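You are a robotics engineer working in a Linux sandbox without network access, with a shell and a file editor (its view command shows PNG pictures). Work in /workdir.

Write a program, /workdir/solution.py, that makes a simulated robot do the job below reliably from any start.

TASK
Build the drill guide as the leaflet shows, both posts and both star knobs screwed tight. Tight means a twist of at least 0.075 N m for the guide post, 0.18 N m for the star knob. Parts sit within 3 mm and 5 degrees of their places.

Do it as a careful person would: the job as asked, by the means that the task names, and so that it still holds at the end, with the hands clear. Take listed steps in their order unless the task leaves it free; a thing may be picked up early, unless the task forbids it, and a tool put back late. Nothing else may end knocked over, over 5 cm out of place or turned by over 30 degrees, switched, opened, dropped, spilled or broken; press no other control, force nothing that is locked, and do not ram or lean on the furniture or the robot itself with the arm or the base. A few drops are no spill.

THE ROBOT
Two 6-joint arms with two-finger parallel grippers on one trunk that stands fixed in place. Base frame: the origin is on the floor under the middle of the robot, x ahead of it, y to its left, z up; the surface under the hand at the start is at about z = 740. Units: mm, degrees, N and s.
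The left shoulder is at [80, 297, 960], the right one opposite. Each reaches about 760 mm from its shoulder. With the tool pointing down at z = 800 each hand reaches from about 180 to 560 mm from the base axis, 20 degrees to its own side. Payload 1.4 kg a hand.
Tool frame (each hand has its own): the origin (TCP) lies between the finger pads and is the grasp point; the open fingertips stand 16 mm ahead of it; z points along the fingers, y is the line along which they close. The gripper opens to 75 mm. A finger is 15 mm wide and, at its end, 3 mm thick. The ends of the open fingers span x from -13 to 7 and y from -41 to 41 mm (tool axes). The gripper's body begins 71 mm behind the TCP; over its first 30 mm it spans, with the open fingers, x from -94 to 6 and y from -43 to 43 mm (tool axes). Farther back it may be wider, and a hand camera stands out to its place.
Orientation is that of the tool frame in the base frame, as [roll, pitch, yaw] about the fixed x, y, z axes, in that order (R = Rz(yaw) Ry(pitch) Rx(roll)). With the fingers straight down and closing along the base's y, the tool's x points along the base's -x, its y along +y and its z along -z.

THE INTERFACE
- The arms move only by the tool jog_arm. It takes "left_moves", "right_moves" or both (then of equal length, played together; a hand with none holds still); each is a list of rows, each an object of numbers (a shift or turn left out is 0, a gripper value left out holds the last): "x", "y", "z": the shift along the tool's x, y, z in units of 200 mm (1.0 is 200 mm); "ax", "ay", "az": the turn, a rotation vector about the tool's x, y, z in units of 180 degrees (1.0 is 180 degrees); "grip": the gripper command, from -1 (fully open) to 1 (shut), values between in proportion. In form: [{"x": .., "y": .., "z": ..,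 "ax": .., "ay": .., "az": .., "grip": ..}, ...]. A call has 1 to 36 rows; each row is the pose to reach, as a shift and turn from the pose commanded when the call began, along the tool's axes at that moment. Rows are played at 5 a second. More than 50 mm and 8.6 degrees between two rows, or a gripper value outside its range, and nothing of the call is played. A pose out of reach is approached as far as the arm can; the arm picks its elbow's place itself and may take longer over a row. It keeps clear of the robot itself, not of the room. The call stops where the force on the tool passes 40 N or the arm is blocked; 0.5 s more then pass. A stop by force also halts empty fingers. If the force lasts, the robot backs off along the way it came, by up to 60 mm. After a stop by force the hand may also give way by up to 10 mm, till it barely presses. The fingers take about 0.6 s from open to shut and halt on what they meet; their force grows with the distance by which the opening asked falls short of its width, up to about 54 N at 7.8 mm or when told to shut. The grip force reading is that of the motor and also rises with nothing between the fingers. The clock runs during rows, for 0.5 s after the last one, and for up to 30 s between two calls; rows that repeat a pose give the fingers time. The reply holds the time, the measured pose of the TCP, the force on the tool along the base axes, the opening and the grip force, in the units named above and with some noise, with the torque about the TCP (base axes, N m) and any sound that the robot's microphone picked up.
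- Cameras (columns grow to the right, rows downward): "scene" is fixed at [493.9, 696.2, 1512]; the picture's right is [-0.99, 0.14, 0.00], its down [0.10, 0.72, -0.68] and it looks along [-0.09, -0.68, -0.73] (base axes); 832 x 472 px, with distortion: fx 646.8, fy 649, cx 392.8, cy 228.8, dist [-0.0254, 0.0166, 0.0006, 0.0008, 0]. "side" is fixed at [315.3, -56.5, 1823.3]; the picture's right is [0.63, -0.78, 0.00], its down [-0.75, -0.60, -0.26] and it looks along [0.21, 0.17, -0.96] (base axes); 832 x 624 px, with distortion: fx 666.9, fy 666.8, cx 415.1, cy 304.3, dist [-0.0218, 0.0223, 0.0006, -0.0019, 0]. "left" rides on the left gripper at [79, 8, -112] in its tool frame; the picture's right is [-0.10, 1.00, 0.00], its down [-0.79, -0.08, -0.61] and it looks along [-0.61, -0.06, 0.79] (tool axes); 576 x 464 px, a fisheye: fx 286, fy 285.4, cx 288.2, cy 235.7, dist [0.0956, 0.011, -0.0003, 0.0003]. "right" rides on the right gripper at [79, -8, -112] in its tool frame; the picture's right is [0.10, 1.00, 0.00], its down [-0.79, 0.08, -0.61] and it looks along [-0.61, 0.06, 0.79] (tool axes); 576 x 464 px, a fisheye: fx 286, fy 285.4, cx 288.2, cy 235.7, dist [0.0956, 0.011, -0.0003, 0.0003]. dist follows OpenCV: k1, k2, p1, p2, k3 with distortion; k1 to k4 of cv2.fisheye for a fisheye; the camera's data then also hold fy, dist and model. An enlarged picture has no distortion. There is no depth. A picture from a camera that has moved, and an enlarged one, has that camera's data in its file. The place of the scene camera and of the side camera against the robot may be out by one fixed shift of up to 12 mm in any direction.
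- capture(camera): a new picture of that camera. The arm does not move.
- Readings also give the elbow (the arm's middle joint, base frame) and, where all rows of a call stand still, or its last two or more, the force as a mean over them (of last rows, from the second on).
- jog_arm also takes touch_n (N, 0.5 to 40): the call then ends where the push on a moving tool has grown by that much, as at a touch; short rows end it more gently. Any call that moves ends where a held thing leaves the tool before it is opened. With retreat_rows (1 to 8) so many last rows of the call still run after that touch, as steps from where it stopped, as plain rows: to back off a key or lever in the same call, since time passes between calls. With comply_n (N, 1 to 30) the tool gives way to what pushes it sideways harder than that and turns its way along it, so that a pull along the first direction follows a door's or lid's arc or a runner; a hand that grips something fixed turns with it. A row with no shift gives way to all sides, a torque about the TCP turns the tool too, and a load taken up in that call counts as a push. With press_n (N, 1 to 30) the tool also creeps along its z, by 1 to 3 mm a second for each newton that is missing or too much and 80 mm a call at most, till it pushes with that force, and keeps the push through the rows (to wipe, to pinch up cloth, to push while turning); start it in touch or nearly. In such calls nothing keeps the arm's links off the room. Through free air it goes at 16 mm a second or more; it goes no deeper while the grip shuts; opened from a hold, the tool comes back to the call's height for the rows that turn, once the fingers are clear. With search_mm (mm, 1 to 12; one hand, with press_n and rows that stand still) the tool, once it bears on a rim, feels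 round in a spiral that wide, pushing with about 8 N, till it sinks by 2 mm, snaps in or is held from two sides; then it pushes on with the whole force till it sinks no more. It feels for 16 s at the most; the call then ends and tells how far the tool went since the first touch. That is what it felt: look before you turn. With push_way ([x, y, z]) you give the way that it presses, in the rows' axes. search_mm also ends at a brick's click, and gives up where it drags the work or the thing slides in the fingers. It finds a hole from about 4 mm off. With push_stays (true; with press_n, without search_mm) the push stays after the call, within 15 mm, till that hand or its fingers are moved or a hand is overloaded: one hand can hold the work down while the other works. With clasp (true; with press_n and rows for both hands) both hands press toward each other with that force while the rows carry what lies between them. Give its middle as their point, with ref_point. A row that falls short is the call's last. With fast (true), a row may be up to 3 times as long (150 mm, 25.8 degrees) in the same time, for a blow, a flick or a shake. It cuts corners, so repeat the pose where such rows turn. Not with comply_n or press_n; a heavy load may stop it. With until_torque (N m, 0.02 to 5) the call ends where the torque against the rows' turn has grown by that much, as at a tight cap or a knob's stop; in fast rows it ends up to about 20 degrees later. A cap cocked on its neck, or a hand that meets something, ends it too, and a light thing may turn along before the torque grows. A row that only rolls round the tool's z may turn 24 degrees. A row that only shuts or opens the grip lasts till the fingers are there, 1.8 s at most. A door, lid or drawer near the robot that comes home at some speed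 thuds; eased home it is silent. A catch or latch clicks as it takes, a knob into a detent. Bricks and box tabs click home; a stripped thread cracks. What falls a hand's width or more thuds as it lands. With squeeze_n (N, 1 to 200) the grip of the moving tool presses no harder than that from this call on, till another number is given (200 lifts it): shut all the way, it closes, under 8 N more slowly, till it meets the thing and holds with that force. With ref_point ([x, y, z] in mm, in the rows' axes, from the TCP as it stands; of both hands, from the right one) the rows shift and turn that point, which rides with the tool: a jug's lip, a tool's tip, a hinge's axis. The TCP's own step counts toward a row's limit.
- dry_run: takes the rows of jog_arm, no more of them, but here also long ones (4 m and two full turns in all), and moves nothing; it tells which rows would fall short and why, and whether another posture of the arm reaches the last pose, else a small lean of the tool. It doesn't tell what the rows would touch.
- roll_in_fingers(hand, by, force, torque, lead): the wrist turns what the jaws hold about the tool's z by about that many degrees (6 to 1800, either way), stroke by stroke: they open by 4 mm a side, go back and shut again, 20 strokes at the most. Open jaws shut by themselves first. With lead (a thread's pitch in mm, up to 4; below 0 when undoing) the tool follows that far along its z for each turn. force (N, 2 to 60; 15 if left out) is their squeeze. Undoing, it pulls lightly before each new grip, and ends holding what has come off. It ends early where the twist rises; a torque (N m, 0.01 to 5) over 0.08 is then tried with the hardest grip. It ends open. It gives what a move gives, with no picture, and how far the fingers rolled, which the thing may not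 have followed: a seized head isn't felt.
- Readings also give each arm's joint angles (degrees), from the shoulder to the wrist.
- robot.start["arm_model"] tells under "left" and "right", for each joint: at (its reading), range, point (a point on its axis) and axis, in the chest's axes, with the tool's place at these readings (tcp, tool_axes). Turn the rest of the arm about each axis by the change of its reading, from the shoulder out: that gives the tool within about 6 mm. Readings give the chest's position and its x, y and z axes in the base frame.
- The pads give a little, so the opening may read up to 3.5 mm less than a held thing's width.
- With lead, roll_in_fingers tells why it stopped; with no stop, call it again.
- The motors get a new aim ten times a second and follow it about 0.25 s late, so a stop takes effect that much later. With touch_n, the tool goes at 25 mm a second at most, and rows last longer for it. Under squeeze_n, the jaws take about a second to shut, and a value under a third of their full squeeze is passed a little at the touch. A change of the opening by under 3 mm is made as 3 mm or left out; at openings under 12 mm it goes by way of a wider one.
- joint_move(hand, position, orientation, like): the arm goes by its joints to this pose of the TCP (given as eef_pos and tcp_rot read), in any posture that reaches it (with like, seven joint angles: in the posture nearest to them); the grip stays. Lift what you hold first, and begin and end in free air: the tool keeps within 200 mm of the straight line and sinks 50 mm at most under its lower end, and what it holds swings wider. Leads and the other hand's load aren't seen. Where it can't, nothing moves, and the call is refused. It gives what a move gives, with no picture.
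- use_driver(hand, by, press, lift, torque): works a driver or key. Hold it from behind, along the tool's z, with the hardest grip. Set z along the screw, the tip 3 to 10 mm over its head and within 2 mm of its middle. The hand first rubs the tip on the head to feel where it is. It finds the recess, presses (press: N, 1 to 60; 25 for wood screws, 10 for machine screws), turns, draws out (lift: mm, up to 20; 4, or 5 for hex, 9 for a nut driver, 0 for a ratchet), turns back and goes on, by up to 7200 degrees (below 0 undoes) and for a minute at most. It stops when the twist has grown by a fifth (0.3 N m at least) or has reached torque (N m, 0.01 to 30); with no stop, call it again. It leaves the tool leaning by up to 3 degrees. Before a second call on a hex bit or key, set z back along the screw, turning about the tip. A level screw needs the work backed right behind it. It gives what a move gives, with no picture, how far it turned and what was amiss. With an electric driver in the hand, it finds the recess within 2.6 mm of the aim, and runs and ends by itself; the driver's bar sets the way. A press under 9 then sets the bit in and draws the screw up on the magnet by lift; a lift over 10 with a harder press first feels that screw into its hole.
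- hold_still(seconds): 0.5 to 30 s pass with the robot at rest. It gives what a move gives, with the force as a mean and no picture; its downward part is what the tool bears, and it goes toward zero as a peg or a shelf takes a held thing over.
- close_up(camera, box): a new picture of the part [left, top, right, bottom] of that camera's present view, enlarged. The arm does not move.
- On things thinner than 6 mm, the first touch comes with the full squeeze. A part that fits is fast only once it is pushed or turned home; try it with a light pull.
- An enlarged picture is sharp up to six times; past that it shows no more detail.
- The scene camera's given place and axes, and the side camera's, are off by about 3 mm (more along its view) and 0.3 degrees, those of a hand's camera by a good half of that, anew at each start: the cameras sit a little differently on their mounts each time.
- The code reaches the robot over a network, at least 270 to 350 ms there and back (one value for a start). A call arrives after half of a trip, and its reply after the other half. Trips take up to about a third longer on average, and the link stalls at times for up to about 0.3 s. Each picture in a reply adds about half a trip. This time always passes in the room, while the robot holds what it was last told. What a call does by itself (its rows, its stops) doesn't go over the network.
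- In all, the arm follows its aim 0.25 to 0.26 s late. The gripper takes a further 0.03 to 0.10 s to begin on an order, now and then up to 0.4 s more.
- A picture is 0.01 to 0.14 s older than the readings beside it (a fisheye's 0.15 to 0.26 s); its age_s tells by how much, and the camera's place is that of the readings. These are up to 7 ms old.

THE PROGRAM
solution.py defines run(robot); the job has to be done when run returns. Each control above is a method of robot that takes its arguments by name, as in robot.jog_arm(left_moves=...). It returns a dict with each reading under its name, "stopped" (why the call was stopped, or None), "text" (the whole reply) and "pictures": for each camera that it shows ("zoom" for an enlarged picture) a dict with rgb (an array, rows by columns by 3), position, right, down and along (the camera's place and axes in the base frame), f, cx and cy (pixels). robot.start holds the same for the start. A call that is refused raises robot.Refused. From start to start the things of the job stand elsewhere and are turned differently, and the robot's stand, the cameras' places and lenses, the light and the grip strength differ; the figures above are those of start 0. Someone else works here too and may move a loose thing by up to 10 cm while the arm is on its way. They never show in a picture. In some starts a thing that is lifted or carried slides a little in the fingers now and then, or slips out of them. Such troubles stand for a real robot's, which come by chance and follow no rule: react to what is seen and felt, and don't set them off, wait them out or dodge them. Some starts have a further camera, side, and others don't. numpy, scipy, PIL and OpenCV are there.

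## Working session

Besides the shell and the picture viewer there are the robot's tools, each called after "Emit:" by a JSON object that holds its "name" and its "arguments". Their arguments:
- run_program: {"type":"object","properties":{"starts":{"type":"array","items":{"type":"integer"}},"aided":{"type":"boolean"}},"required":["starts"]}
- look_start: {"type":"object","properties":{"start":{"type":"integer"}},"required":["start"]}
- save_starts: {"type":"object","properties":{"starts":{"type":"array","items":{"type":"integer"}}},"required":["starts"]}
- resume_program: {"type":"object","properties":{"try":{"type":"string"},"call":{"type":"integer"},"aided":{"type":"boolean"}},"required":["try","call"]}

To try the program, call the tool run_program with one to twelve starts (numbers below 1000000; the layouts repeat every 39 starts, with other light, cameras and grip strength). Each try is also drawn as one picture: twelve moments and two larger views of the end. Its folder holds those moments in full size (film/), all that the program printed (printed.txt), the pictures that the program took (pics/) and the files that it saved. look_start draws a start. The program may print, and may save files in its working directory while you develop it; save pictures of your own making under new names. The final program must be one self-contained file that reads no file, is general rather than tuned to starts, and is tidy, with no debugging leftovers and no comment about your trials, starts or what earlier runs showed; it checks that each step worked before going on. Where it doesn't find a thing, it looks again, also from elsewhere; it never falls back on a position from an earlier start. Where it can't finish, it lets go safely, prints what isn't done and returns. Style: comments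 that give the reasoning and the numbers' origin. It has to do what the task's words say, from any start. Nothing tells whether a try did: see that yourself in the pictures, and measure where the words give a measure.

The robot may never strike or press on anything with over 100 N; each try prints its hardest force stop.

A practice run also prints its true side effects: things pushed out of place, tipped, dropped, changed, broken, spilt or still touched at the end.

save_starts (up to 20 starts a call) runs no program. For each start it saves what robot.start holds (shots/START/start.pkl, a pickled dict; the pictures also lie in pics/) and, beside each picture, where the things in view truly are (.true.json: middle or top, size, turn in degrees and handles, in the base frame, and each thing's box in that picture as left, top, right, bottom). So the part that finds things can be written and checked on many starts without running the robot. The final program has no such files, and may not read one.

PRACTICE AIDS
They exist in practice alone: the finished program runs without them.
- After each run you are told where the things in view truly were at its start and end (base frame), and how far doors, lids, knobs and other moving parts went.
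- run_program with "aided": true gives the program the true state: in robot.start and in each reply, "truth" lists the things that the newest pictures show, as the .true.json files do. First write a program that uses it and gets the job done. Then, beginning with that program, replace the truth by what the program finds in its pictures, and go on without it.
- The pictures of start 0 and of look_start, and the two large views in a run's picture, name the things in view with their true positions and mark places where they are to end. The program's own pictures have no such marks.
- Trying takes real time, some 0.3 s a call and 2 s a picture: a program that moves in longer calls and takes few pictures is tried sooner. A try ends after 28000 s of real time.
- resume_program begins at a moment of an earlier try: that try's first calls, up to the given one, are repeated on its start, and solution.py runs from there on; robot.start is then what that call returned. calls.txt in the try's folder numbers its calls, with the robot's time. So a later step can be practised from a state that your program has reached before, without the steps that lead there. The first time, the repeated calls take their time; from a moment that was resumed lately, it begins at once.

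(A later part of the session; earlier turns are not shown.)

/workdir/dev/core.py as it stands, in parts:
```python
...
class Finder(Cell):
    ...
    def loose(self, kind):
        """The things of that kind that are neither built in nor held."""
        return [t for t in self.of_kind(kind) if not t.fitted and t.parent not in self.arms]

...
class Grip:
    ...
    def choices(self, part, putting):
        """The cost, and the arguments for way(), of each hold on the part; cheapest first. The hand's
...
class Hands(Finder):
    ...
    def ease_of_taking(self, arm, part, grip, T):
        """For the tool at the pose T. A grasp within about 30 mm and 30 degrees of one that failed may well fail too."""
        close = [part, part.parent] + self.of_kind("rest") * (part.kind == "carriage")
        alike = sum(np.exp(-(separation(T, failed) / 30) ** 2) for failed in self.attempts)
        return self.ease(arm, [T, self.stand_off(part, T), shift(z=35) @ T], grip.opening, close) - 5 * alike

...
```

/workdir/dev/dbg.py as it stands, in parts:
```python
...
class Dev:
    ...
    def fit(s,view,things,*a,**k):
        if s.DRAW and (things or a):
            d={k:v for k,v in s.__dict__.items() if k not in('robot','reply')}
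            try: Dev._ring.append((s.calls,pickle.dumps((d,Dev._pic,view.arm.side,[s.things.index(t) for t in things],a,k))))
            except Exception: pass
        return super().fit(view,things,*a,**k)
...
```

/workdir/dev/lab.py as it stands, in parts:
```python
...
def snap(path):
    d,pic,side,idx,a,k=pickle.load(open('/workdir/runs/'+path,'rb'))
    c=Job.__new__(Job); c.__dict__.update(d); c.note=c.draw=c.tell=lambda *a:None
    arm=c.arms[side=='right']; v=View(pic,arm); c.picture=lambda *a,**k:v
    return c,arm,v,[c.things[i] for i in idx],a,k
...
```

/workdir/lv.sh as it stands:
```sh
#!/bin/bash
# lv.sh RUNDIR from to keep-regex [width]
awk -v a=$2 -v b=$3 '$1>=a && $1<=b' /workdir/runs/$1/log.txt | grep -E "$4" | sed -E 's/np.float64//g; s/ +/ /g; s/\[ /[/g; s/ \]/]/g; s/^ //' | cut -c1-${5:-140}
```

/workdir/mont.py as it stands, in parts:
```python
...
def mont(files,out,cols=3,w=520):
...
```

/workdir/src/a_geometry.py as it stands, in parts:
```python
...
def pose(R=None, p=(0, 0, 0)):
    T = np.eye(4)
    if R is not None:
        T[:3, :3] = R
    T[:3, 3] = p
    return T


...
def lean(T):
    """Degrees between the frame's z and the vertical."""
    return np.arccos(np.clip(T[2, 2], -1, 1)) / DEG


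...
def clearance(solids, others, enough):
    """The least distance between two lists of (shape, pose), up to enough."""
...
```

Emit:
{"name": "run_program", "arguments": {"starts": [76,77,78,79,80,81,82,83,84,85], "aided": true}}

```text
start 76: the program ran to its end; ended at 1744 s after 919 calls; force stops 0; side effects: none; picture: runs/038_start76/film.png
truly, at the start (base frame, mm): drill guide base middle [467.0, 44.0, 753.0], turned -83.0 degrees; centre insert middle [533.0, 196.0, 752.0], turned -80.0 degrees; drill bush middle [659.0, 198.0, 770.0], turned -76.0 degrees; spring seat middle [523.0, 265.0, 747.0], turned -57.0 degrees; return spring middle [382.0, 247.0, 767.0], turned -108.0 degrees; spring seat middle [449.0, 254.0, 747.0], turned -117.0 degrees; return spring middle [460.0, 195.0, 767.0], turned -63.0 degrees; chuck carriage middle [640.0, -82.0, 806.0], turned -58.0 degrees; top yoke middle [483.0, -202.0, 748.0], turned -79.0 degrees; guide post middle [628.0, 319.0, 836.0], turned 14.0 degrees; star knob middle [381.0, -331.0, 750.0], turned 18.0 degrees; guide post middle [644.0, 256.0, 836.0], turned 14.0 degrees; star knob middle [627.0, -327.0, 750.0], turned -23.0 degrees; post rack middle [644.0, 256.0, 757.0], turned -76.0 degrees
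truly, at the end (base frame, mm): drill guide base middle [363.0, 0.0, 753.0], turned -90.0 degrees; centre insert middle [363.0, 0.0, 762.0], turned -142.0 degrees; drill bush middle [459.0, 42.0, 748.0], turned 49.0 degrees; spring seat middle [363.0, 60.0, 773.0], turned 99.0 degrees; return spring middle [362.0, 61.0, 807.0], turned -130.0 degrees; spring seat middle [363.0, -60.0, 773.0], turned -4.0 degrees; return spring middle [363.0, -60.0, 807.0], turned -70.0 degrees; chuck carriage middle [362.0, 0.0, 839.0], turned -90.0 degrees; top yoke middle [363.0, 0.0, 914.0], turned -90.0 degrees; guide post middle [362.0, -60.0, 843.0], turned -31.0 degrees; star knob middle [362.0, -60.0, 938.0], turned 60.0 degrees; guide post middle [363.0, 60.0, 843.0], turned -30.0 degrees; star knob middle [363.0, 60.0, 938.0], turned 70.0 degrees; post rack middle [644.0, 256.0, 757.0], turned -76.0 degrees
Trying again: the insert is not in its place
Trying again: the bush is not in its place
Trying again: the bush can't be brought to its place from where it seems to be
Trying again: the bush can't be made out in the fingers
Trying again: the bush can't be made out in the fingers
Trying again: the bush can't be made out in the fingers
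Trying again: the bush can't be made out in the fingers
Trying again: the bush is no longer where it was
Trying again: the post would not go in
Trying again: the seat was dropped
Trying again: the seat is not in its place
Trying again: the spring was dropped
Trying again: the spring is not in its place
Trying again: the carriage was dropped
Trying again: the yoke was dropped
Trying again: the knob is not in its place
Trying again: the knob was dropped

start 77: the program ran to its end; ended at 3408 s after 1490 calls; force stops 0; side effects: none; picture: runs/038_start77/film.png
truly, at the start (base frame, mm): drill guide base middle [408.0, -22.0, 753.0], turned -106.0 degrees; centre insert middle [387.0, 140.0, 752.0], turned -89.0 degrees; drill bush middle [570.0, 18.0, 770.0], turned -108.0 degrees; spring seat middle [384.0, 199.0, 747.0], turned -110.0 degrees; return spring middle [312.0, 196.0, 767.0], turned -109.0 degrees; spring seat middle [462.0, 237.0, 747.0], turned -125.0 degrees; return spring middle [490.0, 141.0, 767.0], turned -82.0 degrees; chuck carriage middle [630.0, -207.0, 806.0], turned -65.0 degrees; top yoke middle [476.0, -250.0, 748.0], turned -105.0 degrees; guide post middle [610.0, 137.0, 836.0], turned -18.0 degrees; star knob middle [370.0, -236.0, 750.0], turned 18.0 degrees; guide post middle [589.0, 75.0, 836.0], turned -18.0 degrees; star knob middle [382.0, -287.0, 750.0], turned 13.0 degrees; post rack middle [589.0, 75.0, 757.0], turned -108.0 degrees
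truly, at the end (base frame, mm): drill guide base middle [360.0, -1.0, 753.0], turned -90.0 degrees; centre insert middle [461.0, 129.0, 761.0], turned -167.0 degrees; drill bush middle [357.0, -5.0, 756.0], turned -146.0 degrees; spring seat middle [360.0, 59.0, 773.0], turned 1.0 degrees; return spring middle [361.0, -61.0, 807.0], turned -120.0 degrees; spring seat middle [361.0, -61.0, 773.0], turned 153.0 degrees; return spring middle [361.0, 58.0, 807.0], turned 177.0 degrees; chuck carriage middle [360.0, -1.0, 839.0], turned -90.0 degrees; top yoke middle [361.0, -2.0, 914.0], turned -90.0 degrees; guide post middle [360.0, 59.0, 843.0], turned -50.0 degrees; star knob middle [-8.0, -190.0, 59.0], turned -72.0 degrees; guide post middle [361.0, -61.0, 843.0], turned -40.0 degrees; star knob middle [361.0, -61.0, 938.0], turned 31.0 degrees; carriage rest middle [623.0, -209.0, 776.0], turned -65.0 degrees
Trying again: the insert is not in its place
Trying again: the insert can't be brought to its place from where it seems to be
Trying again: the insert can't be brought to its place from where it seems to be
Trying again: the insert can't be brought to its place from where it seems to be
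Trying again: the insert can't be brought to its place from where it seems to be
Trying again: the insert can't be brought to its place from where it seems to be
Trying again: the insert can't be brought to its place from where it seems to be
Trying again: the bush is not in its place
Trying again: the bush is not in its place
Trying again: the bush can't be brought to its place from where it seems to be
Trying again: the bush can't be brought to its place from where it seems to be
Trying again: the bush can't be brought to its place from where it seems to be
Trying again: the bush can't be brought to its place from where it seems to be
Trying again: the bush can't be brought to its place from where it seems to be
Trying again: the seat was dropped
Trying again: the seat was dropped
Trying again: the spring was dropped
Trying again: the spring was dropped
Trying again: the spring would not go in
Trying again: the spring is not in its place
Trying again: the carriage was dropped
Trying again: the yoke was dropped
Trying again: the knob is not in its place
Trying again: the knob is nowhere to be seen
Trying again: the knob is nowhere to be seen
Trying again: the knob is nowhere to be seen
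Trying again: the knob is nowhere to be seen
Trying again: the knob is nowhere to be seen
Trying again: the knob is nowhere to be seen
Trying again: the knob is nowhere to be seen

start 78: the program ran to its end; ended at 1514 s after 790 calls; force stops 0; side effects: none; picture: runs/038_start78/film.png
truly, at the start (base frame, mm): drill guide base middle [474.0, 3.0, 753.0], turned -98.0 degrees; centre insert middle [495.0, 184.0, 752.0], turned -59.0 degrees; drill bush middle [682.0, 202.0, 770.0], turned -81.0 degrees; spring seat middle [429.0, 233.0, 747.0], turned -120.0 degrees; return spring middle [371.0, 208.0, 767.0], turned -65.0 degrees; spring seat middle [440.0, 293.0, 747.0], turned -62.0 degrees; return spring middle [362.0, 322.0, 767.0], turned -71.0 degrees; chuck carriage middle [700.0, -139.0, 806.0], turned -65.0 degrees; top yoke middle [442.0, -204.0, 748.0], turned -111.0 degrees; guide post middle [664.0, 325.0, 836.0], turned 9.0 degrees; star knob middle [541.0, -185.0, 750.0], turned 31.0 degrees; guide post middle [673.0, 261.0, 836.0], turned 9.0 degrees; star knob middle [506.0, -314.0, 750.0], turned 0.0 degrees
truly, at the end (base frame, mm): drill guide base middle [359.0, -3.0, 753.0], turned -87.0 degrees; centre insert middle [359.0, -3.0, 757.0], turned -107.0 degrees; drill bush middle [359.0, -3.0, 765.0], turned -156.0 degrees; spring seat middle [356.0, 56.0, 773.0], turned -114.0 degrees; return spring middle [355.0, 57.0, 807.0], turned -148.0 degrees; spring seat middle [363.0, -63.0, 773.0], turned -97.0 degrees; return spring middle [363.0, -62.0, 807.0], turned -146.0 degrees; chuck carriage middle [359.0, -3.0, 839.0], turned 93.0 degrees; top yoke middle [359.0, -3.0, 914.0], turned -87.0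 degrees; guide post middle [356.0, 57.0, 843.0], turned -47.0 degrees; star knob middle [356.0, 57.0, 938.0], turned 104.0 degrees; guide post middle [362.0, -63.0, 843.0], turned 23.0 degrees; star knob middle [362.0, -63.0, 938.0], turned 33.0 degrees
Trying again: the bush was dropped
Trying again: the post was dropped
Trying again: the post can't be made out in the fingers
Trying again: the post lay too badly in the fingers
Trying again: the post lay too badly in the fingers
Trying again: things have moved round the seat
Trying again: the spring is not in its place
Trying again: the carriage was dropped
Trying again: the knob was dropped
Trying again: things have moved round the knob
Trying again: the knob was dropped

start 79: the program ran to its end; ended at 1888 s after 989 calls; force stops 0; side effects: none; picture: runs/038_start79/film.png
truly, at the start (base frame, mm): drill guide base middle [433.0, -26.0, 753.0], turned -88.0 degrees; centre insert middle [448.0, 119.0, 752.0], turned -96.0 degrees; drill bush middle [596.0, 76.0, 770.0], turned -110.0 degrees; spring seat middle [432.0, 243.0, 747.0], turned -111.0 degrees; return spring middle [417.0, 198.0, 767.0], turned -107.0 degrees; spring seat middle [510.0, 306.0, 747.0], turned -108.0 degrees; return spring middle [513.0, 130.0, 767.0], turned -127.0 degrees; chuck carriage middle [613.0, -257.0, 806.0], turned -127.0 degrees; top yoke middle [469.0, -255.0, 748.0], turned -100.0 degrees; guide post middle [638.0, 194.0, 836.0], turned -20.0 degrees; star knob middle [347.0, -278.0, 750.0], turned 20.0 degrees; guide post middle [616.0, 133.0, 836.0], turned -20.0 degrees; star knob middle [553.0, -380.0, 750.0], turned 32.0 degrees; post rack middle [616.0, 133.0, 757.0], turned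 -110.0 degrees; carriage rest middle [613.0, -257.0, 776.0], turned -127.0 degrees
truly, at the end (base frame, mm): drill guide base middle [362.0, 5.0, 753.0], turned -89.0 degrees; centre insert middle [362.0, 4.0, 757.0], turned -78.0 degrees; drill bush middle [361.0, 4.0, 765.0], turned -178.0 degrees; spring seat middle [360.0, 64.0, 773.0], turned -136.0 degrees; return spring middle [363.0, -56.0, 807.0], turned -157.0 degrees; spring seat middle [362.0, -56.0, 773.0], turned -31.0 degrees; return spring middle [332.0, -58.0, 759.0], turned -156.0 degrees; chuck carriage middle [362.0, 4.0, 837.0], turned 91.0 degrees; top yoke middle [362.0, 5.0, 914.0], turned -89.0 degrees; guide post middle [363.0, -55.0, 843.0], turned -69.0 degrees; star knob middle [363.0, -55.0, 938.0], turned 40.0 degrees; guide post middle [360.0, 65.0, 843.0], turned -59.0 degrees; star knob middle [360.0, 65.0, 938.0], turned -59.0 degrees; carriage rest middle [606.0, -258.0, 776.0], turned -126.0 degrees
Trying again: the insert was dropped
Trying again: the bush is not in its place
Trying again: the seat was dropped
Trying again: the seat was dropped
Trying again: the spring is not in its place
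Trying again: the spring can't be brought to its place from where it seems to be
Trying again: the spring can't be brought to its place from where it seems to be
Trying again: the spring can't be brought to its place from where it seems to be
Trying again: the spring is no longer where it was
Trying again: the spring did not come between the fingers
Trying again: things have moved round the spring
Trying again: the spring did not come between the fingers
Trying again: the spring can't be brought to its place from where it seems to be
Trying again: the spring can't be brought to its place from where it seems to be
Trying again: the spring can't be brought to its place from where it seems to be
Trying again: the carriage is not in its place
Trying again: things have moved round the carriage
Trying again: the yoke was dropped
Trying again: the knob was dropped
Trying again: the knob was dropped

start 80: the program ran to its end; ended at 2016 s after 1071 calls; force stops 0; side effects: none; picture: runs/038_start80/film.png
truly, at the start (base frame, mm): drill guide base middle [451.0, -37.0, 753.0], turned -98.0 degrees; centre insert middle [361.0, 126.0, 752.0], turned -101.0 degrees; drill bush middle [610.0, 114.0, 770.0], turned -91.0 degrees; spring seat middle [504.0, 124.0, 747.0], turned -103.0 degrees; return spring middle [443.0, 228.0, 767.0], turned -96.0 degrees; spring seat middle [521.0, 180.0, 747.0], turned -60.0 degrees; return spring middle [422.0, 296.0, 767.0], turned -106.0 degrees; chuck carriage middle [639.0, -162.0, 806.0], turned -113.0 degrees; top yoke middle [404.0, -260.0, 748.0], turned -85.0 degrees; guide post middle [612.0, 239.0, 836.0], turned -1.0 degrees; star knob middle [541.0, -369.0, 750.0], turned -21.0 degrees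; guide post middle [611.0, 174.0, 836.0], turned -1.0 degrees; star knob middle [519.0, -262.0, 750.0], turned -19.0 degrees; post rack middle [611.0, 174.0, 757.0], turned -91.0 degrees; carriage rest middle [639.0, -162.0, 776.0], turned -113.0 degrees
truly, at the end (base frame, mm): drill guide base middle [358.0, -21.0, 753.0], turned -90.0 degrees; centre insert middle [357.0, -20.0, 757.0], turned -65.0 degrees; drill bush middle [357.0, -20.0, 765.0], turned 59.0 degrees; spring seat middle [357.0, 39.0, 773.0], turned 22.0 degrees; return spring middle [358.0, -81.0, 807.0], turned -120.0 degrees; spring seat middle [358.0, -81.0, 773.0], turned -28.0 degrees; return spring middle [358.0, 38.0, 807.0], turned -142.0 degrees; chuck carriage middle [410.0, -7.0, 768.0], turned -122.0 degrees; top yoke middle [359.0, -21.0, 914.0], turned -90.0 degrees; guide post middle [358.0, -81.0, 843.0], turned -39.0 degrees; star knob middle [358.0, -81.0, 938.0], turned -20.0 degrees; guide post middle [357.0, 39.0, 843.0], turned -30.0 degrees; star knob middle [357.0, 39.0, 938.0], turned -10.0 degrees; post rack middle [611.0, 174.0, 757.0], turned -91.0 degrees
Trying again: the insert is not in its place
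Trying again: the bush is not in its place
Trying again: the seat was dropped
Trying again: the seat was dropped
Trying again: the spring was dropped
Trying again: the spring was dropped
Trying again: the carriage is not in its place
Trying again: the carriage is nowhere to be seen
Trying again: the carriage is nowhere to be seen
Trying again: the carriage is no longer where it was
Trying again: the carriage is no longer where it was
Trying again: the carriage is nowhere to be seen
Trying again: the carriage is no longer where it was
Trying again: the yoke was dropped
Trying again: the knob was dropped
Trying again: the knob was dropped

start 81: the program ran to its end; ended at 1665 s after 898 calls; force stops 0; side effects: none; picture: runs/038_start81/film.png
truly, at the start (base frame, mm): drill guide base middle [407.0, 15.0, 753.0], turned -94.0 degrees; centre insert middle [412.0, 142.0, 752.0], turned -91.0 degrees; drill bush middle [569.0, 140.0, 770.0], turned -104.0 degrees; spring seat middle [356.0, 151.0, 747.0], turned -74.0 degrees; return spring middle [307.0, 223.0, 767.0], turned -107.0 degrees; spring seat middle [393.0, 231.0, 747.0], turned -125.0 degrees; return spring middle [341.0, 305.0, 767.0], turned -84.0 degrees; chuck carriage middle [610.0, -140.0, 806.0], turned -105.0 degrees; top yoke middle [423.0, -191.0, 748.0], turned -53.0 degrees; guide post middle [599.0, 261.0, 836.0], turned -14.0 degrees; star knob middle [556.0, -301.0, 750.0], turned -27.0 degrees; guide post middle [583.0, 198.0, 836.0], turned -14.0 degrees; star knob middle [408.0, -324.0, 750.0], turned 21.0 degrees; post rack middle [583.0, 198.0, 757.0], turned -104.0 degrees; carriage rest middle [610.0, -140.0, 776.0], turned -105.0 degrees
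truly, at the end (base frame, mm): drill guide base middle [365.0, -10.0, 753.0], turned -88.0 degrees; centre insert middle [365.0, -10.0, 757.0], turned -59.0 degrees; drill bush middle [365.0, -10.0, 765.0], turned -155.0 degrees; spring seat middle [364.0, 49.0, 773.0], turned -147.0 degrees; return spring middle [363.0, 50.0, 807.0], turned -105.0 degrees; spring seat middle [368.0, -70.0, 773.0], turned -149.0 degrees; return spring middle [368.0, -71.0, 807.0], turned -175.0 degrees; chuck carriage middle [365.0, -11.0, 839.0], turned -88.0 degrees; top yoke middle [366.0, -10.0, 914.0], turned -88.0 degrees; guide post middle [367.0, -70.0, 843.0], turned 60.0 degrees; star knob middle [363.0, 49.0, 938.0], turned 22.0 degrees; guide post middle [363.0, 49.0, 843.0], turned -27.0 degrees; star knob middle [367.0, -70.0, 938.0], turned -39.0 degrees; post rack middle [584.0, 198.0, 757.0], turned -103.0 degrees
Trying again: the insert is not in its place
Trying again: the bush is not in its place
Trying again: things have moved round the bush
Trying again: the post was dropped
Trying again: the seat is no longer where it was
Trying again: the spring was dropped
Trying again: the carriage is not in its place
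Trying again: the knob is not in its place
Trying again: the knob was dropped

start 82: the program ran to its end; ended at 1815 s after 948 calls; force stops 0; side effects: none; picture: runs/038_start82/film.png
truly, at the start (base frame, mm): drill guide base middle [502.0, 37.0, 753.0], turned -110.0 degrees; centre insert middle [556.0, 183.0, 752.0], turned -76.0 degrees; drill bush middle [680.0, 116.0, 770.0], turned -106.0 degrees; spring seat middle [472.0, 260.0, 747.0], turned -76.0 degrees; return spring middle [397.0, 219.0, 767.0], turned -61.0 degrees; spring seat middle [505.0, 337.0, 747.0], turned -55.0 degrees; return spring middle [588.0, 292.0, 767.0], turned -63.0 degrees; chuck carriage middle [677.0, -186.0, 806.0], turned -88.0 degrees; top yoke middle [402.0, -175.0, 748.0], turned -71.0 degrees; guide post middle [714.0, 237.0, 836.0], turned -16.0 degrees; star knob middle [556.0, -267.0, 750.0], turned 10.0 degrees; guide post middle [696.0, 174.0, 836.0], turned -16.0 degrees; star knob middle [509.0, -367.0, 750.0], turned 20.0 degrees; carriage rest middle [677.0, -186.0, 776.0], turned -88.0 degrees; post rack middle [696.0, 174.0, 757.0], turned -106.0 degrees
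truly, at the end (base frame, mm): drill guide base middle [356.0, 13.0, 753.0], turned -84.0 degrees; centre insert middle [357.0, 13.0, 757.0], turned 178.0 degrees; drill bush middle [357.0, 13.0, 765.0], turned 2.0 degrees; spring seat middle [351.0, 72.0, 773.0], turned -66.0 degrees; return spring middle [350.0, 72.0, 807.0], turned -38.0 degrees; spring seat middle [361.0, -47.0, 773.0], turned 180.0 degrees; return spring middle [362.0, -47.0, 807.0], turned -157.0 degrees; chuck carriage middle [356.0, 13.0, 839.0], turned 96.0 degrees; top yoke middle [356.0, 13.0, 914.0], turned -84.0 degrees; guide post middle [351.0, 72.0, 843.0], turned -45.0 degrees; star knob middle [351.0, 72.0, 938.0], turned 85.0 degrees; guide post middle [362.0, -47.0, 843.0], turned -55.0 degrees; star knob middle [362.0, -47.0, 938.0], turned -120.0 degrees
Trying again: the insert is not in its place
Trying again: the bush is not in its place
Trying again: the bush did not come between the fingers
Trying again: the seat was dropped
Trying again: things have moved round the seat
Trying again: the seat is not in its place
Trying again: the seat did not come between the fingers
Trying again: the seat did not come between the fingers
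Trying again: things have moved round the seat
Trying again: the seat did not come between the fingers
Trying again: the spring is not in its place
Trying again: the spring was dropped
Trying again: the spring is no longer where it was
Trying again: the spring is no longer where it was
Trying again: the carriage was dropped
Trying again: the yoke was dropped
Trying again: the knob was dropped
Trying again: the knob was dropped

start 83: the program ran to its end; ended at 1653 s after 869 calls; force stops 0; side effects: none; picture: runs/038_start83/film.png
truly, at the start (base frame, mm): drill guide base middle [398.0, -46.0, 753.0], turned -93.0 degrees; centre insert middle [369.0, 139.0, 752.0], turned -52.0 degrees; drill bush middle [583.0, 165.0, 770.0], turned -90.0 degrees; spring seat middle [622.0, 90.0, 747.0], turned -97.0 degrees; return spring middle [483.0, 141.0, 767.0], turned -61.0 degrees; spring seat middle [499.0, 203.0, 747.0], turned -67.0 degrees; return spring middle [409.0, 227.0, 767.0], turned -122.0 degrees; chuck carriage middle [639.0, -227.0, 806.0], turned -74.0 degrees; top yoke middle [523.0, -249.0, 748.0], turned -82.0 degrees; guide post middle [582.0, 290.0, 836.0], turned 0.0 degrees; star knob middle [299.0, -307.0, 750.0], turned -9.0 degrees; guide post middle [583.0, 225.0, 836.0], turned 0.0 degrees; star knob middle [424.0, -240.0, 750.0], turned -7.0 degrees; post rack middle [583.0, 225.0, 757.0], turned -90.0 degrees
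truly, at the end (base frame, mm): drill guide base middle [359.0, -1.0, 753.0], turned -90.0 degrees; centre insert middle [359.0, 0.0, 757.0], turned -50.0 degrees; drill bush middle [359.0, 0.0, 765.0], turned -96.0 degrees; spring seat middle [622.0, 90.0, 747.0], turned -97.0 degrees; return spring middle [359.0, 60.0, 793.0], turned -131.0 degrees; spring seat middle [528.0, 201.0, 752.0], turned 8.0 degrees; return spring middle [359.0, -61.0, 793.0], turned -165.0 degrees; chuck carriage middle [359.0, 0.0, 833.0], turned -90.0 degrees; top yoke middle [359.0, 0.0, 914.0], turned 90.0 degrees; guide post middle [359.0, -61.0, 843.0], turned -40.0 degrees; star knob middle [359.0, 59.0, 938.0], turned -170.0 degrees; guide post middle [359.0, 59.0, 843.0], turned -30.0 degrees; star knob middle [359.0, -61.0, 938.0], turned 90.0 degrees; post rack middle [583.0, 225.0, 757.0], turned -90.0 degrees; carriage rest middle [633.0, -228.0, 776.0], turned -74.0 degrees
Trying again: things have moved round the insert
Trying again: the insert is not in its place
Trying again: the bush is not in its place
Trying again: the bush is no longer where it was
Trying again: the seat was dropped
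Trying again: the seat can't be brought to its place from where it seems to be
Trying again: the seat can't be brought to its place from where it seems to be
Trying again: the seat can't be brought to its place from where it seems to be
Trying again: the seat can't be brought to its place from where it seems to be
Trying again: the seat can't be brought to its place from where it seems to be
Trying again: the seat can't be brought to its place from where it seems to be
Trying again: the seat can't be brought to its place from where it seems to be
Trying again: the seat can't be brought to its place from where it seems to be
Trying again: the seat can't be brought to its place from where it seems to be
Trying again: the seat can't be brought to its place from where it seems to be
Trying again: the seat can't be brought to its place from where it seems to be
Trying again: the seat can't be brought to its place from where it seems to be
Trying again: the seat can't be brought to its place from where it seems to be
Trying again: the spring was dropped
Trying again: the spring was dropped
Trying again: the spring is no longer where it was
Trying again: the spring is no longer where it was
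Trying again: the spring is no longer where it was
Trying again: the spring slipped out of the fingers
Trying again: things have moved round the spring
Trying again: the carriage was dropped
Trying again: the yoke was dropped
Trying again: the knob is no longer where it was
Trying again: the knob was dropped
Trying again: the knob was dropped

start 84: the program ran to its end; ended at 410 s after 198 calls; force stops 0; side effects: none; picture: runs/038_start84/film.png
truly, at the start (base frame, mm): drill guide base middle [406.0, -28.0, 753.0], turned -85.0 degrees; centre insert middle [361.0, 113.0, 752.0], turned -68.0 degrees; drill bush middle [601.0, 124.0, 770.0], turned -94.0 degrees; spring seat middle [462.0, 171.0, 747.0], turned -79.0 degrees; return spring middle [341.0, 210.0, 767.0], turned -91.0 degrees; spring seat middle [480.0, 300.0, 747.0], turned -111.0 degrees; return spring middle [355.0, 280.0, 767.0], turned -75.0 degrees; chuck carriage middle [583.0, -169.0, 806.0], turned -100.0 degrees; top yoke middle [395.0, -229.0, 748.0], turned -111.0 degrees; guide post middle [609.0, 248.0, 836.0], turned -4.0 degrees; star knob middle [545.0, -294.0, 750.0], turned -24.0 degrees; guide post middle [604.0, 184.0, 836.0], turned -4.0 degrees; star knob middle [520.0, -364.0, 750.0], turned 29.0 degrees; carriage rest middle [583.0, -169.0, 776.0], turned -100.0 degrees
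truly, at the end (base frame, mm): drill guide base middle [406.0, -28.0, 753.0], turned -85.0 degrees; centre insert middle [406.0, -28.0, 757.0], turned -127.0 degrees; drill bush middle [406.0, -28.0, 765.0], turned -152.0 degrees; spring seat middle [462.0, 171.0, 747.0], turned -79.0 degrees; return spring middle [341.0, 210.0, 767.0], turned -91.0 degrees; spring seat middle [480.0, 300.0, 747.0], turned -111.0 degrees; return spring middle [355.0, 280.0, 767.0], turned -75.0 degrees; chuck carriage middle [583.0, -169.0, 806.0], turned -101.0 degrees; top yoke middle [395.0, -229.0, 748.0], turned -111.0 degrees; guide post middle [609.0, 248.0, 836.0], turned -4.0 degrees; star knob middle [545.0, -294.0, 750.0], turned -24.0 degrees; guide post middle [565.0, -73.0, 746.0], turned -25.0 degrees; star knob middle [520.0, -364.0, 750.0], turned 29.0 degrees; carriage rest middle [583.0, -169.0, 776.0], turned -101.0 degrees; post rack middle [604.0, 184.0, 757.0], turned -94.0 degrees
Trying again: the insert is not in its place
Trying again: the bush is not in its place
Trying again: the post was dropped
Trying again: the post can't be brought to its place from where it seems to be
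Trying again: the post can't be brought to its place from where it seems to be
Trying again: the post can't be brought to its place from where it seems to be
Trying again: the post can't be brought to its place from where it seems to be
Trying again: the post can't be brought to its place from where it seems to be
Trying again: the post can't be brought to its place from where it seems to be

start 85: the program ran to its end; ended at 2148 s after 1309 calls; force stops 0; side effects: none; picture: runs/038_start85/film.png
truly, at the start (base frame, mm): drill guide base middle [413.0, -28.0, 753.0], turned -119.0 degrees; centre insert middle [359.0, 145.0, 752.0], turned -58.0 degrees; drill bush middle [599.0, 24.0, 770.0], turned -86.0 degrees; spring seat middle [382.0, 246.0, 747.0], turned -126.0 degrees; return spring middle [480.0, 136.0, 767.0], turned -72.0 degrees; spring seat middle [446.0, 242.0, 747.0], turned -63.0 degrees; return spring middle [561.0, 235.0, 767.0], turned -126.0 degrees; chuck carriage middle [669.0, -180.0, 806.0], turned -88.0 degrees; top yoke middle [443.0, -251.0, 748.0], turned -67.0 degrees; guide post middle [590.0, 148.0, 836.0], turned 4.0 degrees; star knob middle [337.0, -356.0, 750.0], turned -33.0 degrees; guide post middle [595.0, 83.0, 836.0], turned 4.0 degrees; star knob middle [478.0, -416.0, 750.0], turned 22.0 degrees; post rack middle [595.0, 83.0, 757.0], turned -86.0 degrees; carriage rest middle [669.0, -180.0, 776.0], turned -88.0 degrees
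truly, at the end (base frame, mm): drill guide base middle [355.0, -5.0, 753.0], turned -89.0 degrees; centre insert middle [356.0, -4.0, 757.0], turned -64.0 degrees; drill bush middle [356.0, -4.0, 765.0], turned 132.0 degrees; spring seat middle [356.0, -65.0, 773.0], turned -66.0 degrees; return spring middle [372.0, 36.0, 770.0], turned 30.0 degrees; spring seat middle [355.0, 55.0, 773.0], turned -10.0 degrees; return spring middle [561.0, 235.0, 767.0], turned -126.0 degrees; chuck carriage middle [355.0, -5.0, 833.0], turned 91.0 degrees; top yoke middle [356.0, -5.0, 914.0], turned -89.0 degrees; guide post middle [356.0, -65.0, 843.0], turned -39.0 degrees; star knob middle [356.0, -65.0, 938.0], turned -9.0 degrees; guide post middle [354.0, 55.0, 843.0], turned 0.0 degrees; star knob middle [354.0, 55.0, 938.0], turned 131.0 degrees
Trying again: the insert is not in its place
Trying again: the bush was dropped
Trying again: the bush would not go in
Trying again: the bush would not go in
Trying again: the seat was dropped
Trying again: the seat was dropped
Trying again: the spring is not in its place
Trying again: the spring can't be brought to its place from where it seems to be
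Trying again: the spring can't be brought to its place from where it seems to be
Trying again: the spring can't be brought to its place from where it seems to be
Trying again: the spring can't be brought to its place from where it seems to be
Trying again: the spring can't be brought to its place from where it seems to be
Trying again: the spring is no longer where it was
Trying again: the spring can't be brought to its place from where it seems to be
Trying again: the spring can't be brought to its place from where it seems to be
Trying again: the spring is no longer where it was
Trying again: the spring can't be brought to its place from where it seems to be
Trying again: the spring is no longer where it was
Trying again: the spring is nowhere to be seen
Trying again: the spring is no longer where it was
Trying again: the carriage was dropped
Trying again: the yoke was dropped
Trying again: the knob was dropped
Trying again: the knob was dropped
```

```bash
cd /workdir; ./lv.sh 038_start76 50 190 "FAILED|released|believed|plan|relay|likeness|INJECT|viewpoint|lifted|closed|checked" 150 | head -50
```

```text
55 71 base believed [359.86 -0.8 753.] foot 740.0 lean 0.0 true [364. 0. 753.] [740. 766.] 0 -91.0
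55 71 plan insert left -0.9 (310, 10, None, 0)
63 81 insert believed [529.12 196.95 751.97] foot 740.0 lean 0.0 true [533. 196. 752.] [740. 764.] 0 -80.0
64 84 closed 42.8 30.5 [1.27 -0.01 0.03]
66 86 lifted 42.8 [0.41 -0.33 -2.2] [-1.59 -0.05 -0.61 0.06 -0.8 -0.09]
66 86 insert believed [531.32 196.99 797.27] foot 785.3 lean 0.7 true [534. 196. 797.] [785. 810.] 0 -80.0
67 91 INJECT drop insert [361.56 2.52 790.6] 6 9
70 94 released [0] [0. 0. 0.] [430, 39] z736 t22 y-122
72 104 viewpoint 0.52 [38.87 9.35 144.23 -19.67 75.39 -16.58]
73 104 released [0] [0. 0. 0.] [430, 39] z736 t22 y-122
75 116 viewpoint 0.45 [25.25 38.27 92.12 53.87 44. -98.55]
76 116 released [0] [0. 0. 0.] [430, 39] z736 t22 y-122
76 116 FAILED the insert is not in its place
79 123 insert believed [427.97 38.75 759.18] foot 748.0 lean 20.9 true [430. 39. 759.] [736. 781.] 22 -122.0
79 123 plan insert left -2.68 (240, 18, 18, 0)
91 143 insert believed [427.04 38.46 759.01] foot 747.8 lean 21.0 true [430. 39. 759.] [736. 781.] 22 -122.0
92 146 closed 42.3 30.0 [-0.01 0.24 0.35]
94 148 lifted 42.3 [-1.12 0.44 -1.49] [-0.58 -0.01 0.95 0.15 -0.34 0.13]
94 148 insert believed [427.43 38.05 803.96] foot 792.8 lean 21.0 true [431. 39. 804.] [782. 826.] 22 -122.0
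98 156 viewpoint 0.31 [16.37 -10.97 145.29 13.73 53.29 -46.72]
108 166 checked [0.48 -0.2 0.26] [1.02 -0.77 0.14] F [-1.6 1.77 4.24] gap 42.3
112 171 released [1.5] [0.86 0.09 0.7] [365, 0] z745 t0 y-143
112 171 plan bush left -9.78 (80, 36, None, 0)
123 189 bush believed [654.71 199.71 769.87] foot 753.9 lean 0.1 true [659. 198. 770.] [754. 786.] 0 -76.0
124 192 closed 17.6 35.6 [-1.31 -0.27 1.05]
126 194 lifted 17.6 [-0.31 -0.2 -1.96] [-0.64 0.19 -0.41 -0.28 -2.11 0.57]
126 194 bush believed [655.57 200.27 813.08] foot 797.1 lean 2.0 true [659. 199. 812.] [796. 829.] 0 -75.0
127 199 INJECT drop bush [366.48 -2.24 806.66] 8 11
130 203 released [0, 0] [0. 0. 0.] [427, 23] z737 t49 y-117
132 213 viewpoint 0.53 [38.55 5.61 142.2 -13.43 75.04 -16.91]
133 213 released [0, 0] [0. 0. 0.] [427, 23] z737 t49 y-117
135 226 viewpoint 0.46 [24.7 36.5 90.19 57.58 43.72 -99.05]
136 226 released [0, 0] [0. 0. 0.] [427, 23] z737 t49 y-117
136 226 FAILED the bush is not in its place
140 229 likenesses [0.54 0.45]
140 229 bush believed [425.07 26.78 748.2] foot 746.6 lean 84.4 true [427. 23. 754.] [737. 772.] 49 -117.0
140 229 FAILED the bush can't be brought to its place from where it seems to be
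144 248 bush believed [416.7 27.14 756.3] foot 740.4 lean 4.3 true [427. 23. 754.] [737. 772.] 49 -117.0
144 248 plan bush left -1.21 (240, 10, None, 0)
154 263 bush believed [415.99 26.9 756.59] foot 740.7 lean 5.5 true [427. 23. 754.] [737. 772.] 49 -117.0
155 265 closed 17.1 34.6 [-0.05 0.14 1.3]
157 267 lifted 17.1 [0.2 -0.47 -2.23] [0.67 -0.72 0.05 0.21 -0.03 -0.16]
157 267 bush believed [415.16 27.63 801.28] foot 785.4 lean 5.6 true [427. 24. 798.] [779. 817.] 50 -113.0
159 270 FAILED the bush can't be made out in the fingers
161 273 FAILED the bush can't be made out in the fingers
163 275 FAILED the bush can't be made out in the fingers
165 278 FAILED the bush can't be made out in the fingers
173 292 FAILED the bush is no longer where it was
179 300 likenesses [0.62 0.45]
179 300 bush believed [449.73 43.07 748.67] foot 745.4 lean 78.1 true [456. 43. 748.] [734. 763.] 81 45.0
```

```bash
cd /workdir; for a in "77 60 110" "83 330 420" "84 100 198" "79 440 640" "85 440 600"; do set -- $a; echo == $1; ./lv.sh 038_start$1 $2 $3 "FAILED|believed|INJECT|relay|plan" 140 | awk '/INJECT/{p=1} p' | head -7; done; grep "TRUTH moved insert" runs/038_start76/log.txt | cut -c1-100
```

```text
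== 77
== 83
365 707 INJECT drop seat [452.82 46.1 928.17] 6 14
365 707 FAILED the seat was dropped
370 714 seat believed [531.36 204.2 752.94] foot 753.1 lean 91.3 true [528. 201. 752.] [735. 770.] 90 8.0
370 714 FAILED the seat can't be brought to its place from where it seems to be
374 725 seat believed [531.54 202.89 752.94] foot 752.9 lean 89.6 true [528. 201. 752.] [735. 770.] 90 8.0
374 725 FAILED the seat can't be brought to its place from where it seems to be
378 737 seat believed [531.82 203.04 752.93] foot 752.9 lean 89.9 true [528. 201. 752.] [735. 770.] 90 8.0
== 84
155 272 INJECT drop post [470.2 -39.74 881.84] 4 10
155 272 FAILED the post was dropped
158 275 post believed [564.64 -72.07 748.17] foot 748.3 lean 90.1 true [565. -73. 746.] [739. 753.] 90 -25.0
161 286 post believed [569.82 -71.89 746.02] foot 745.9 lean 89.9 true [565. -73. 746.] [739. 753.] 90 -25.0
161 286 FAILED the post can't be brought to its place from where it seems to be
165 299 post believed [563.22 -72.34 748.35] foot 748.4 lean 90.0 true [565. -73. 746.] [739. 753.] 90 -25.0
168 310 post believed [567.82 -72.14 746.04] foot 745.9 lean 89.9 true [565. -73. 746.] [739. 753.] 90 -25.0
== 79
465 908 INJECT drop spring [363.8 -57.47 983.95] 9 12
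474 931 FAILED the spring is not in its place
486 947 spring believed [804.79 137.36 767.5] foot 740.0 lean 0.0 true [417. 198. 767.] [740. 795.] 0 -107.0
502 962 spring believed [332.3 -59.7 759.04] foot 759.2 lean 90.2 true [329. -58. 759.] [746. 773.] 90 -157.0
502 962 FAILED the spring can't be brought to its place from where it seems to be
507 975 spring believed [793.64 136.61 767.5] foot 740.0 lean 0.0 true [417. 198. 767.] [740. 795.] 0 -107.0
516 985 spring believed [331.85 -59.27 759.06] foot 758.9 lean 89.6 true [329. -58. 759.] [746. 773.] 90 -157.0
== 85
582 972 INJECT drop seat [374.15 -32.68 957.78] 9 14
582 972 FAILED the seat was dropped
585 974 seat believed [407.12 60.21 758.61] foot 764.6 lean 149.5 true [404. 64. 757.] [750. 764.] 0 -143.0
585 974 relay seat left -14.7 (240, 132, 7, 0) to [357.61 406.58 752.91] 90
592 991 seat believed [406.22 60.87 756.98] foot 763.1 lean 151.5 true [404. 64. 757.] [750. 764.] 0 -143.0
595 996 seat believed [406.67 60.87 802.09] foot 808.5 lean 155.2 true [404. 63. 805.] [794. 815.] 13 -147.0
208   351    TRUTH moved insert [354.  -8. 768.] tilt 0 yaw -143.0
209   356    TRUTH moved insert [361.  -2. 762.] tilt 39 yaw -146.0
```

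```bash
cd /workdir; ./lv.sh 038_start77 40 100 "FAILED|believed|INJECT" 140 | awk '/INJECT/{p=1} p' | head -5; ./lv.sh 038_start76 179 215 "FAILED|believed|INJECT|plan|STOP|down|released|viewpoint" 140 | head -20; ./lv.sh 038_start85 690 860 "FAILED|believed|INJECT|plan" 140 | head -10; ls runs/038_start{77,83,84,79,85}/snap | grep -E "_3|:" | tr '\n' ' ' | cut -c1-1500
```

```text
58 76 INJECT drop insert [339.08 19.6 814.33] 3 8
67 101 FAILED the insert is not in its place
72 106 insert believed [460.47 131.02 761.88] foot 761.8 lean 89.8 true [461. 129. 761.] [733. 790.] 90 -167.0
72 106 FAILED the insert can't be brought to its place from where it seems to be
76 131 insert believed [460.69 131.18 761.83] foot 761.9 lean 90.1 true [461. 129. 761.] [733. 790.] 90 -167.0
179 300 bush believed [449.73 43.07 748.67] foot 745.4 lean 78.1 true [456. 43. 748.] [734. 763.] 81 45.0
179 300 plan bush left -18.56 (90, -24, 25, 0)
188 318 bush believed [452.65 45.05 748.49] foot 745.4 lean 78.9 true [456. 43. 748.] [734. 763.] 81 45.0
191 323 bush believed [452.7 45.19 794.36] foot 791.1 lean 78.4 true [456. 44. 793.] [779. 808.] 80 47.0
194 330 no viewpoint
206 349 down [0.57 11.36 12.82] [4.42 0.02 1.26] F [0.58 2.22 8.69] gap 17.9
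208 351 FAILED the bush would not go in
690 1167 seat believed [402. 319.64 803.85] foot 803.7 lean 90.5 true [404. 322. 801.] [784. 817.] 90 4.0
710 1202 plan spring left -1.26 (280, 20, None, 0)
719 1218 spring believed [480.01 133.85 767.4] foot 739.9 lean 0.0 true [480. 136. 767.] [740. 795.] 0 -72.0
722 1222 spring believed [480.99 133.74 814.5] foot 787.0 lean 1.8 true [480. 136. 814.] [787. 842.] 0 -73.0
723 1227 INJECT drop spring [337.15 -45.26 984.87] 6 11
732 1254 FAILED the spring is not in its place
737 1256 spring believed [367.48 27.17 769.14] foot 767.5 lean 86.6 true [371. 36. 770.] [748. 792.] 114 32.0
737 1256 FAILED the spring can't be brought to its place from where it seems to be
757 1288 spring believed [367.07 25. 771.72] foot 769.7 lean 85.8 true [371. 36. 770.] [748. 792.] 114 32.0
757 1288 FAILED the spring can't be brought to its place from where it seems to be
runs/038_start77/snap: 0067_3.pkl 0072_3.pkl 0076_3.pkl 0080_3.pkl 0084_3.pkl 0088_3.pkl 0100_3.pkl 0105_3.pkl 0127_3.pkl 0157_3.pkl 0177_3.pkl 0209_3.pkl 0213_3.pkl 0245_3.pkl 0254_3.pkl 0286_3.pkl 0305_3.pkl 0497_3.pkl 0575_3.pkl 0642_3.pkl 0710_3.pkl 0773_3.pkl 0783_3.pkl 0815_3.pkl 0867_3.pkl 0941_3.pkl 0997_3.pkl 1135_3.pkl 1184_3.pkl 1233_3.pkl 1284_3.pkl 1334_3.pkl 1386_3.pkl 1436_3.pkl 1488_3.pkl runs/038_start79/snap: 0053_3.pkl 0110_3.pkl 0328_3.pkl 0399_3.pkl 0474_3.pkl 0502_3.pkl 0516_3.pkl 0531_3.pkl 0590_3.pkl 0610_3.pkl 0632_3.pkl 0643_3.pkl 0651_3.pkl 0659_3.pkl 0668_3.pkl 0681_3.pkl 0704_3.pkl 0742_3.pkl 0812_3.pkl 0863_3.pkl 0909_3.pkl 0968_3.pkl runs/038_start83/snap: 0049_3.pkl 0070_3.pkl 0127_3.pkl 0136_3.pkl 0364_3.pkl 0370_3.pkl 0374_3.pkl 0378_3.pkl 0382_3.pkl 0386_3.pkl 0390_3.pkl 0394_3.pkl 0400_3.pkl 0404_3.pkl 0408_3.pkl 0412_3.pkl 0416_3.pkl 0420_3.pkl 0424_3.pkl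 0435_3.pkl 0483_3.pkl 0492_3.pkl 0499_3.pkl 0527_3.pkl 0543_3.pkl 0555_3.pkl 0618_3.pkl 0697_3.pkl 0742_3.pkl 0759_3.pkl 0805_3.pkl 0855_3.pkl runs/038_start84/snap: 0049_3.pkl 0107_3.pkl 0154_3.pkl 0161_3.pkl 0168_3.pkl 0175_3.pkl 0180_3.pkl 0185_3.pkl 0190_3.pkl 0197_3.pkl runs/038_start85/snap: 0063_3.pkl 0106_3.pkl 0137_3.pkl 0199_3.pkl 0314_3.pkl 0581_3.pkl 0653_3.pkl 0732_3.pkl 0737_3.pkl 0757_3.pkl 0775_3.pkl 0789_3.pkl 0813_3.pkl 0837_3.pkl 0850_3.pkl 0864_3.pkl 0886_3.pkl 0912_3.pkl 0952_3.pkl 1013_3.pkl 1020_3.pkl 1074_3.pkl 1090_3.pkl 1182_3.pkl 1229_3.pkl 1273_3.pkl 
```

```bash
cd /workdir/dev; cat > k3.py <<'E'
from lab import *
def why(path,kind):
    c,arm,v,ts,a,k=snap(path)
    c.fit(v,ts,*a,**k)
    parts=[t for t in c.loose(kind) if lean(t.pose)>12]
    part=parts[0]; print('==',path,kind,part.middle,lean(part.pose),'axis',part.pose[:3,2])
    for name,grip in (('G',GRIPS[kind]),('S',SHIFTING_GRIPS[kind])):
        ch=grip.choices(part,False); print(name,'holds',len(ch),sorted({h[1] for _,h in ch}))
        for arm in c.arms:
            ok=[(round(c.ease_of_taking(arm,part,grip,part.pose@grip.way(*h))-cost,1),h) for cost,h in ch]
            ok=[o for o in ok if o[0]>-1e9]; print('  ',arm.side,len(ok),sorted(ok,reverse=True)[:3])
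        if GRIPS[kind] is SHIFTING_GRIPS[kind]: break
    print('  near',[(t.kind,round(float(clearance([(part.shape,part.pose)],[(t.shape,t.pose)],60)),1)) for t in c.things if t is not part and clearance([(part.shape,part.pose)],[(t.shape,t.pose)],60)<50])
    return c,part
if __name__=='__main__':
    why('038_start77/snap/0076_3.pkl','insert'); why('038_start83/snap/0374_3.pkl','seat'); why('038_start84/snap/0168_3.pkl','post'); why('038_start79/snap/0516_3.pkl','spring'); why('038_start85/snap/0757_3.pkl','spring')
E
python3 k3.py
```

```text
== 038_start77/snap/0076_3.pkl insert [460.5  131.25 762.36] 90.1712665126 axis [-0.23  0.97 -0.  ]
G holds 512 [-144, -138, -132, -126, -120, -114, -108, -102, -96, -90, -84, -78, -72, -66, -60, -54, -48, -42, -36, 36, 42, 48, 54, 60, 66, 72, 78, 84, 90, 96, 102, 108, 114, 120, 126, 132, 138, 144]
   left 0 []
   right 0 []
  near [('base', 47.3), ('spring', -0.6)]
== 038_start83/snap/0374_3.pkl seat [531.21 202.9  753.54] 89.63756926851642 axis [-0.13  0.99  0.01]
G holds 186 [-144, -138, -132, -126, -120, -114, -108, -102, -96, -90, -84, -78, -72, -66, -60, -54, -48, -42, -36, 36, 42, 48, 54, 60, 66, 72, 78, 84, 90, 96, 102, 108, 114, 120, 126, 132, 138, 144]
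   left 0 []
   right 0 []
  near [('rack', 0.9)]
== 038_start84/snap/0168_3.pkl post [567.59 -71.92 744.87] 87.61679778164569 axis [-0.47 -0.88  0.04]
G holds 36 [-138, -132, -126, -120, -114, -108, -102, -96, -90, -84, -78, -72, -66, -60, -54, -48, -42, -36, 36, 42, 48, 54, 60, 66, 72, 78, 84, 90, 96, 102, 108, 114, 120, 126, 132, 138]
   left 0 []
   right 0 []
S holds 94 [-144, -138, -132, -126, -120, -114, -108, -102, -96, -90, -84, -78, -72, -66, -60, -54, -48, -42, -36, 36, 42, 48, 54, 60, 66, 72, 78, 84, 90, 96, 102, 108, 114, 120, 126, 132, 138, 144]
   left 0 []
   right 3 [(np.float64(-14.6), (100, -54, 135, 5)), (np.float64(-14.7), (100, -60, 135, 4)), (np.float64(-14.9), (100, -48, 135, 6))]
  near [('carriage', 42.6), ('rest', 1.7)]
== 038_start79/snap/0516_3.pkl spring [331.47 -58.22 760.57] 89.76830200550194 axis [ 0.4  -0.92  0.  ]
G holds 254 [-144, -138, -132, -126, -120, -114, -108, -102, -96, -90, -84, -78, -72, -66, -60, -54, -48, -42, -36, 36, 42, 48, 54, 60, 66, 72, 78, 84, 90, 96, 102, 108, 114, 120, 126, 132, 138, 144]
   left 0 []
   right 0 []
  near [('post', 13.5), ('base', 1.5), ('insert', 23.5), ('bush', 36.4), ('seat', 6.6)]
== 038_start85/snap/0757_3.pkl spring [367.07  25.   771.72] 85.81848290767475 axis [-0.37 -0.93  0.07]
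G holds 254 [-138, -132, -126, -120, -114, -108, -102, -96, -90, -84, -78, -72, -66, -60, -54, -48, -42, -36, -30, 30, 36, 42, 48, 54, 60, 66, 72, 78, 84, 90, 96, 102, 108, 114, 120, 126, 132, 138]
   left 0 []
   right 0 []
  near [('post', 7.8), ('base', 2.9), ('insert', -5.3), ('bush', -0.4), ('seat', 0.1)]
```

```bash
cd /workdir; awk '/^def rest_shape/,/^def finger/' src/a_geometry.py | head -20; grep -n '"rest"' src/a_geometry.py; grep -n "^TIP" src/*.py; python3 - <<'E'
import glob,os
fs=[]
for r,n in (('84','0158'),('84','0161'),('77','0072'),('83','0370'),('79','0502'),('85','0737')):
    g=sorted(glob.glob(f'/workdir/runs/038_start{r}/ov/{n}*'),key=os.path.getmtime)
    if g: fs.append(g[-1])
os.system('python3 mont.py 3 460 '+' '.join(fs))
E
```

```text
def rest_shape():
    """The wooden stand under the carriage; only in the way, never looked for."""
    s = Shape().box((-80, 80), (-32, 32), (0, 8), 12)
    return s.box((-76, -44), (-21, 21), (8, 62), 12).box((44, 76), (-21, 21), (8, 62), 12)


def finger_shape(side):
418:    "rack": rack_shape(), "rest": rest_shape(), "gripper": gripper_shape(),
src/a_geometry.py:18:TIP = np.array([0.0, 0.0, 12.0])    # the middle of the fingertips' pads, in the tool frame
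```

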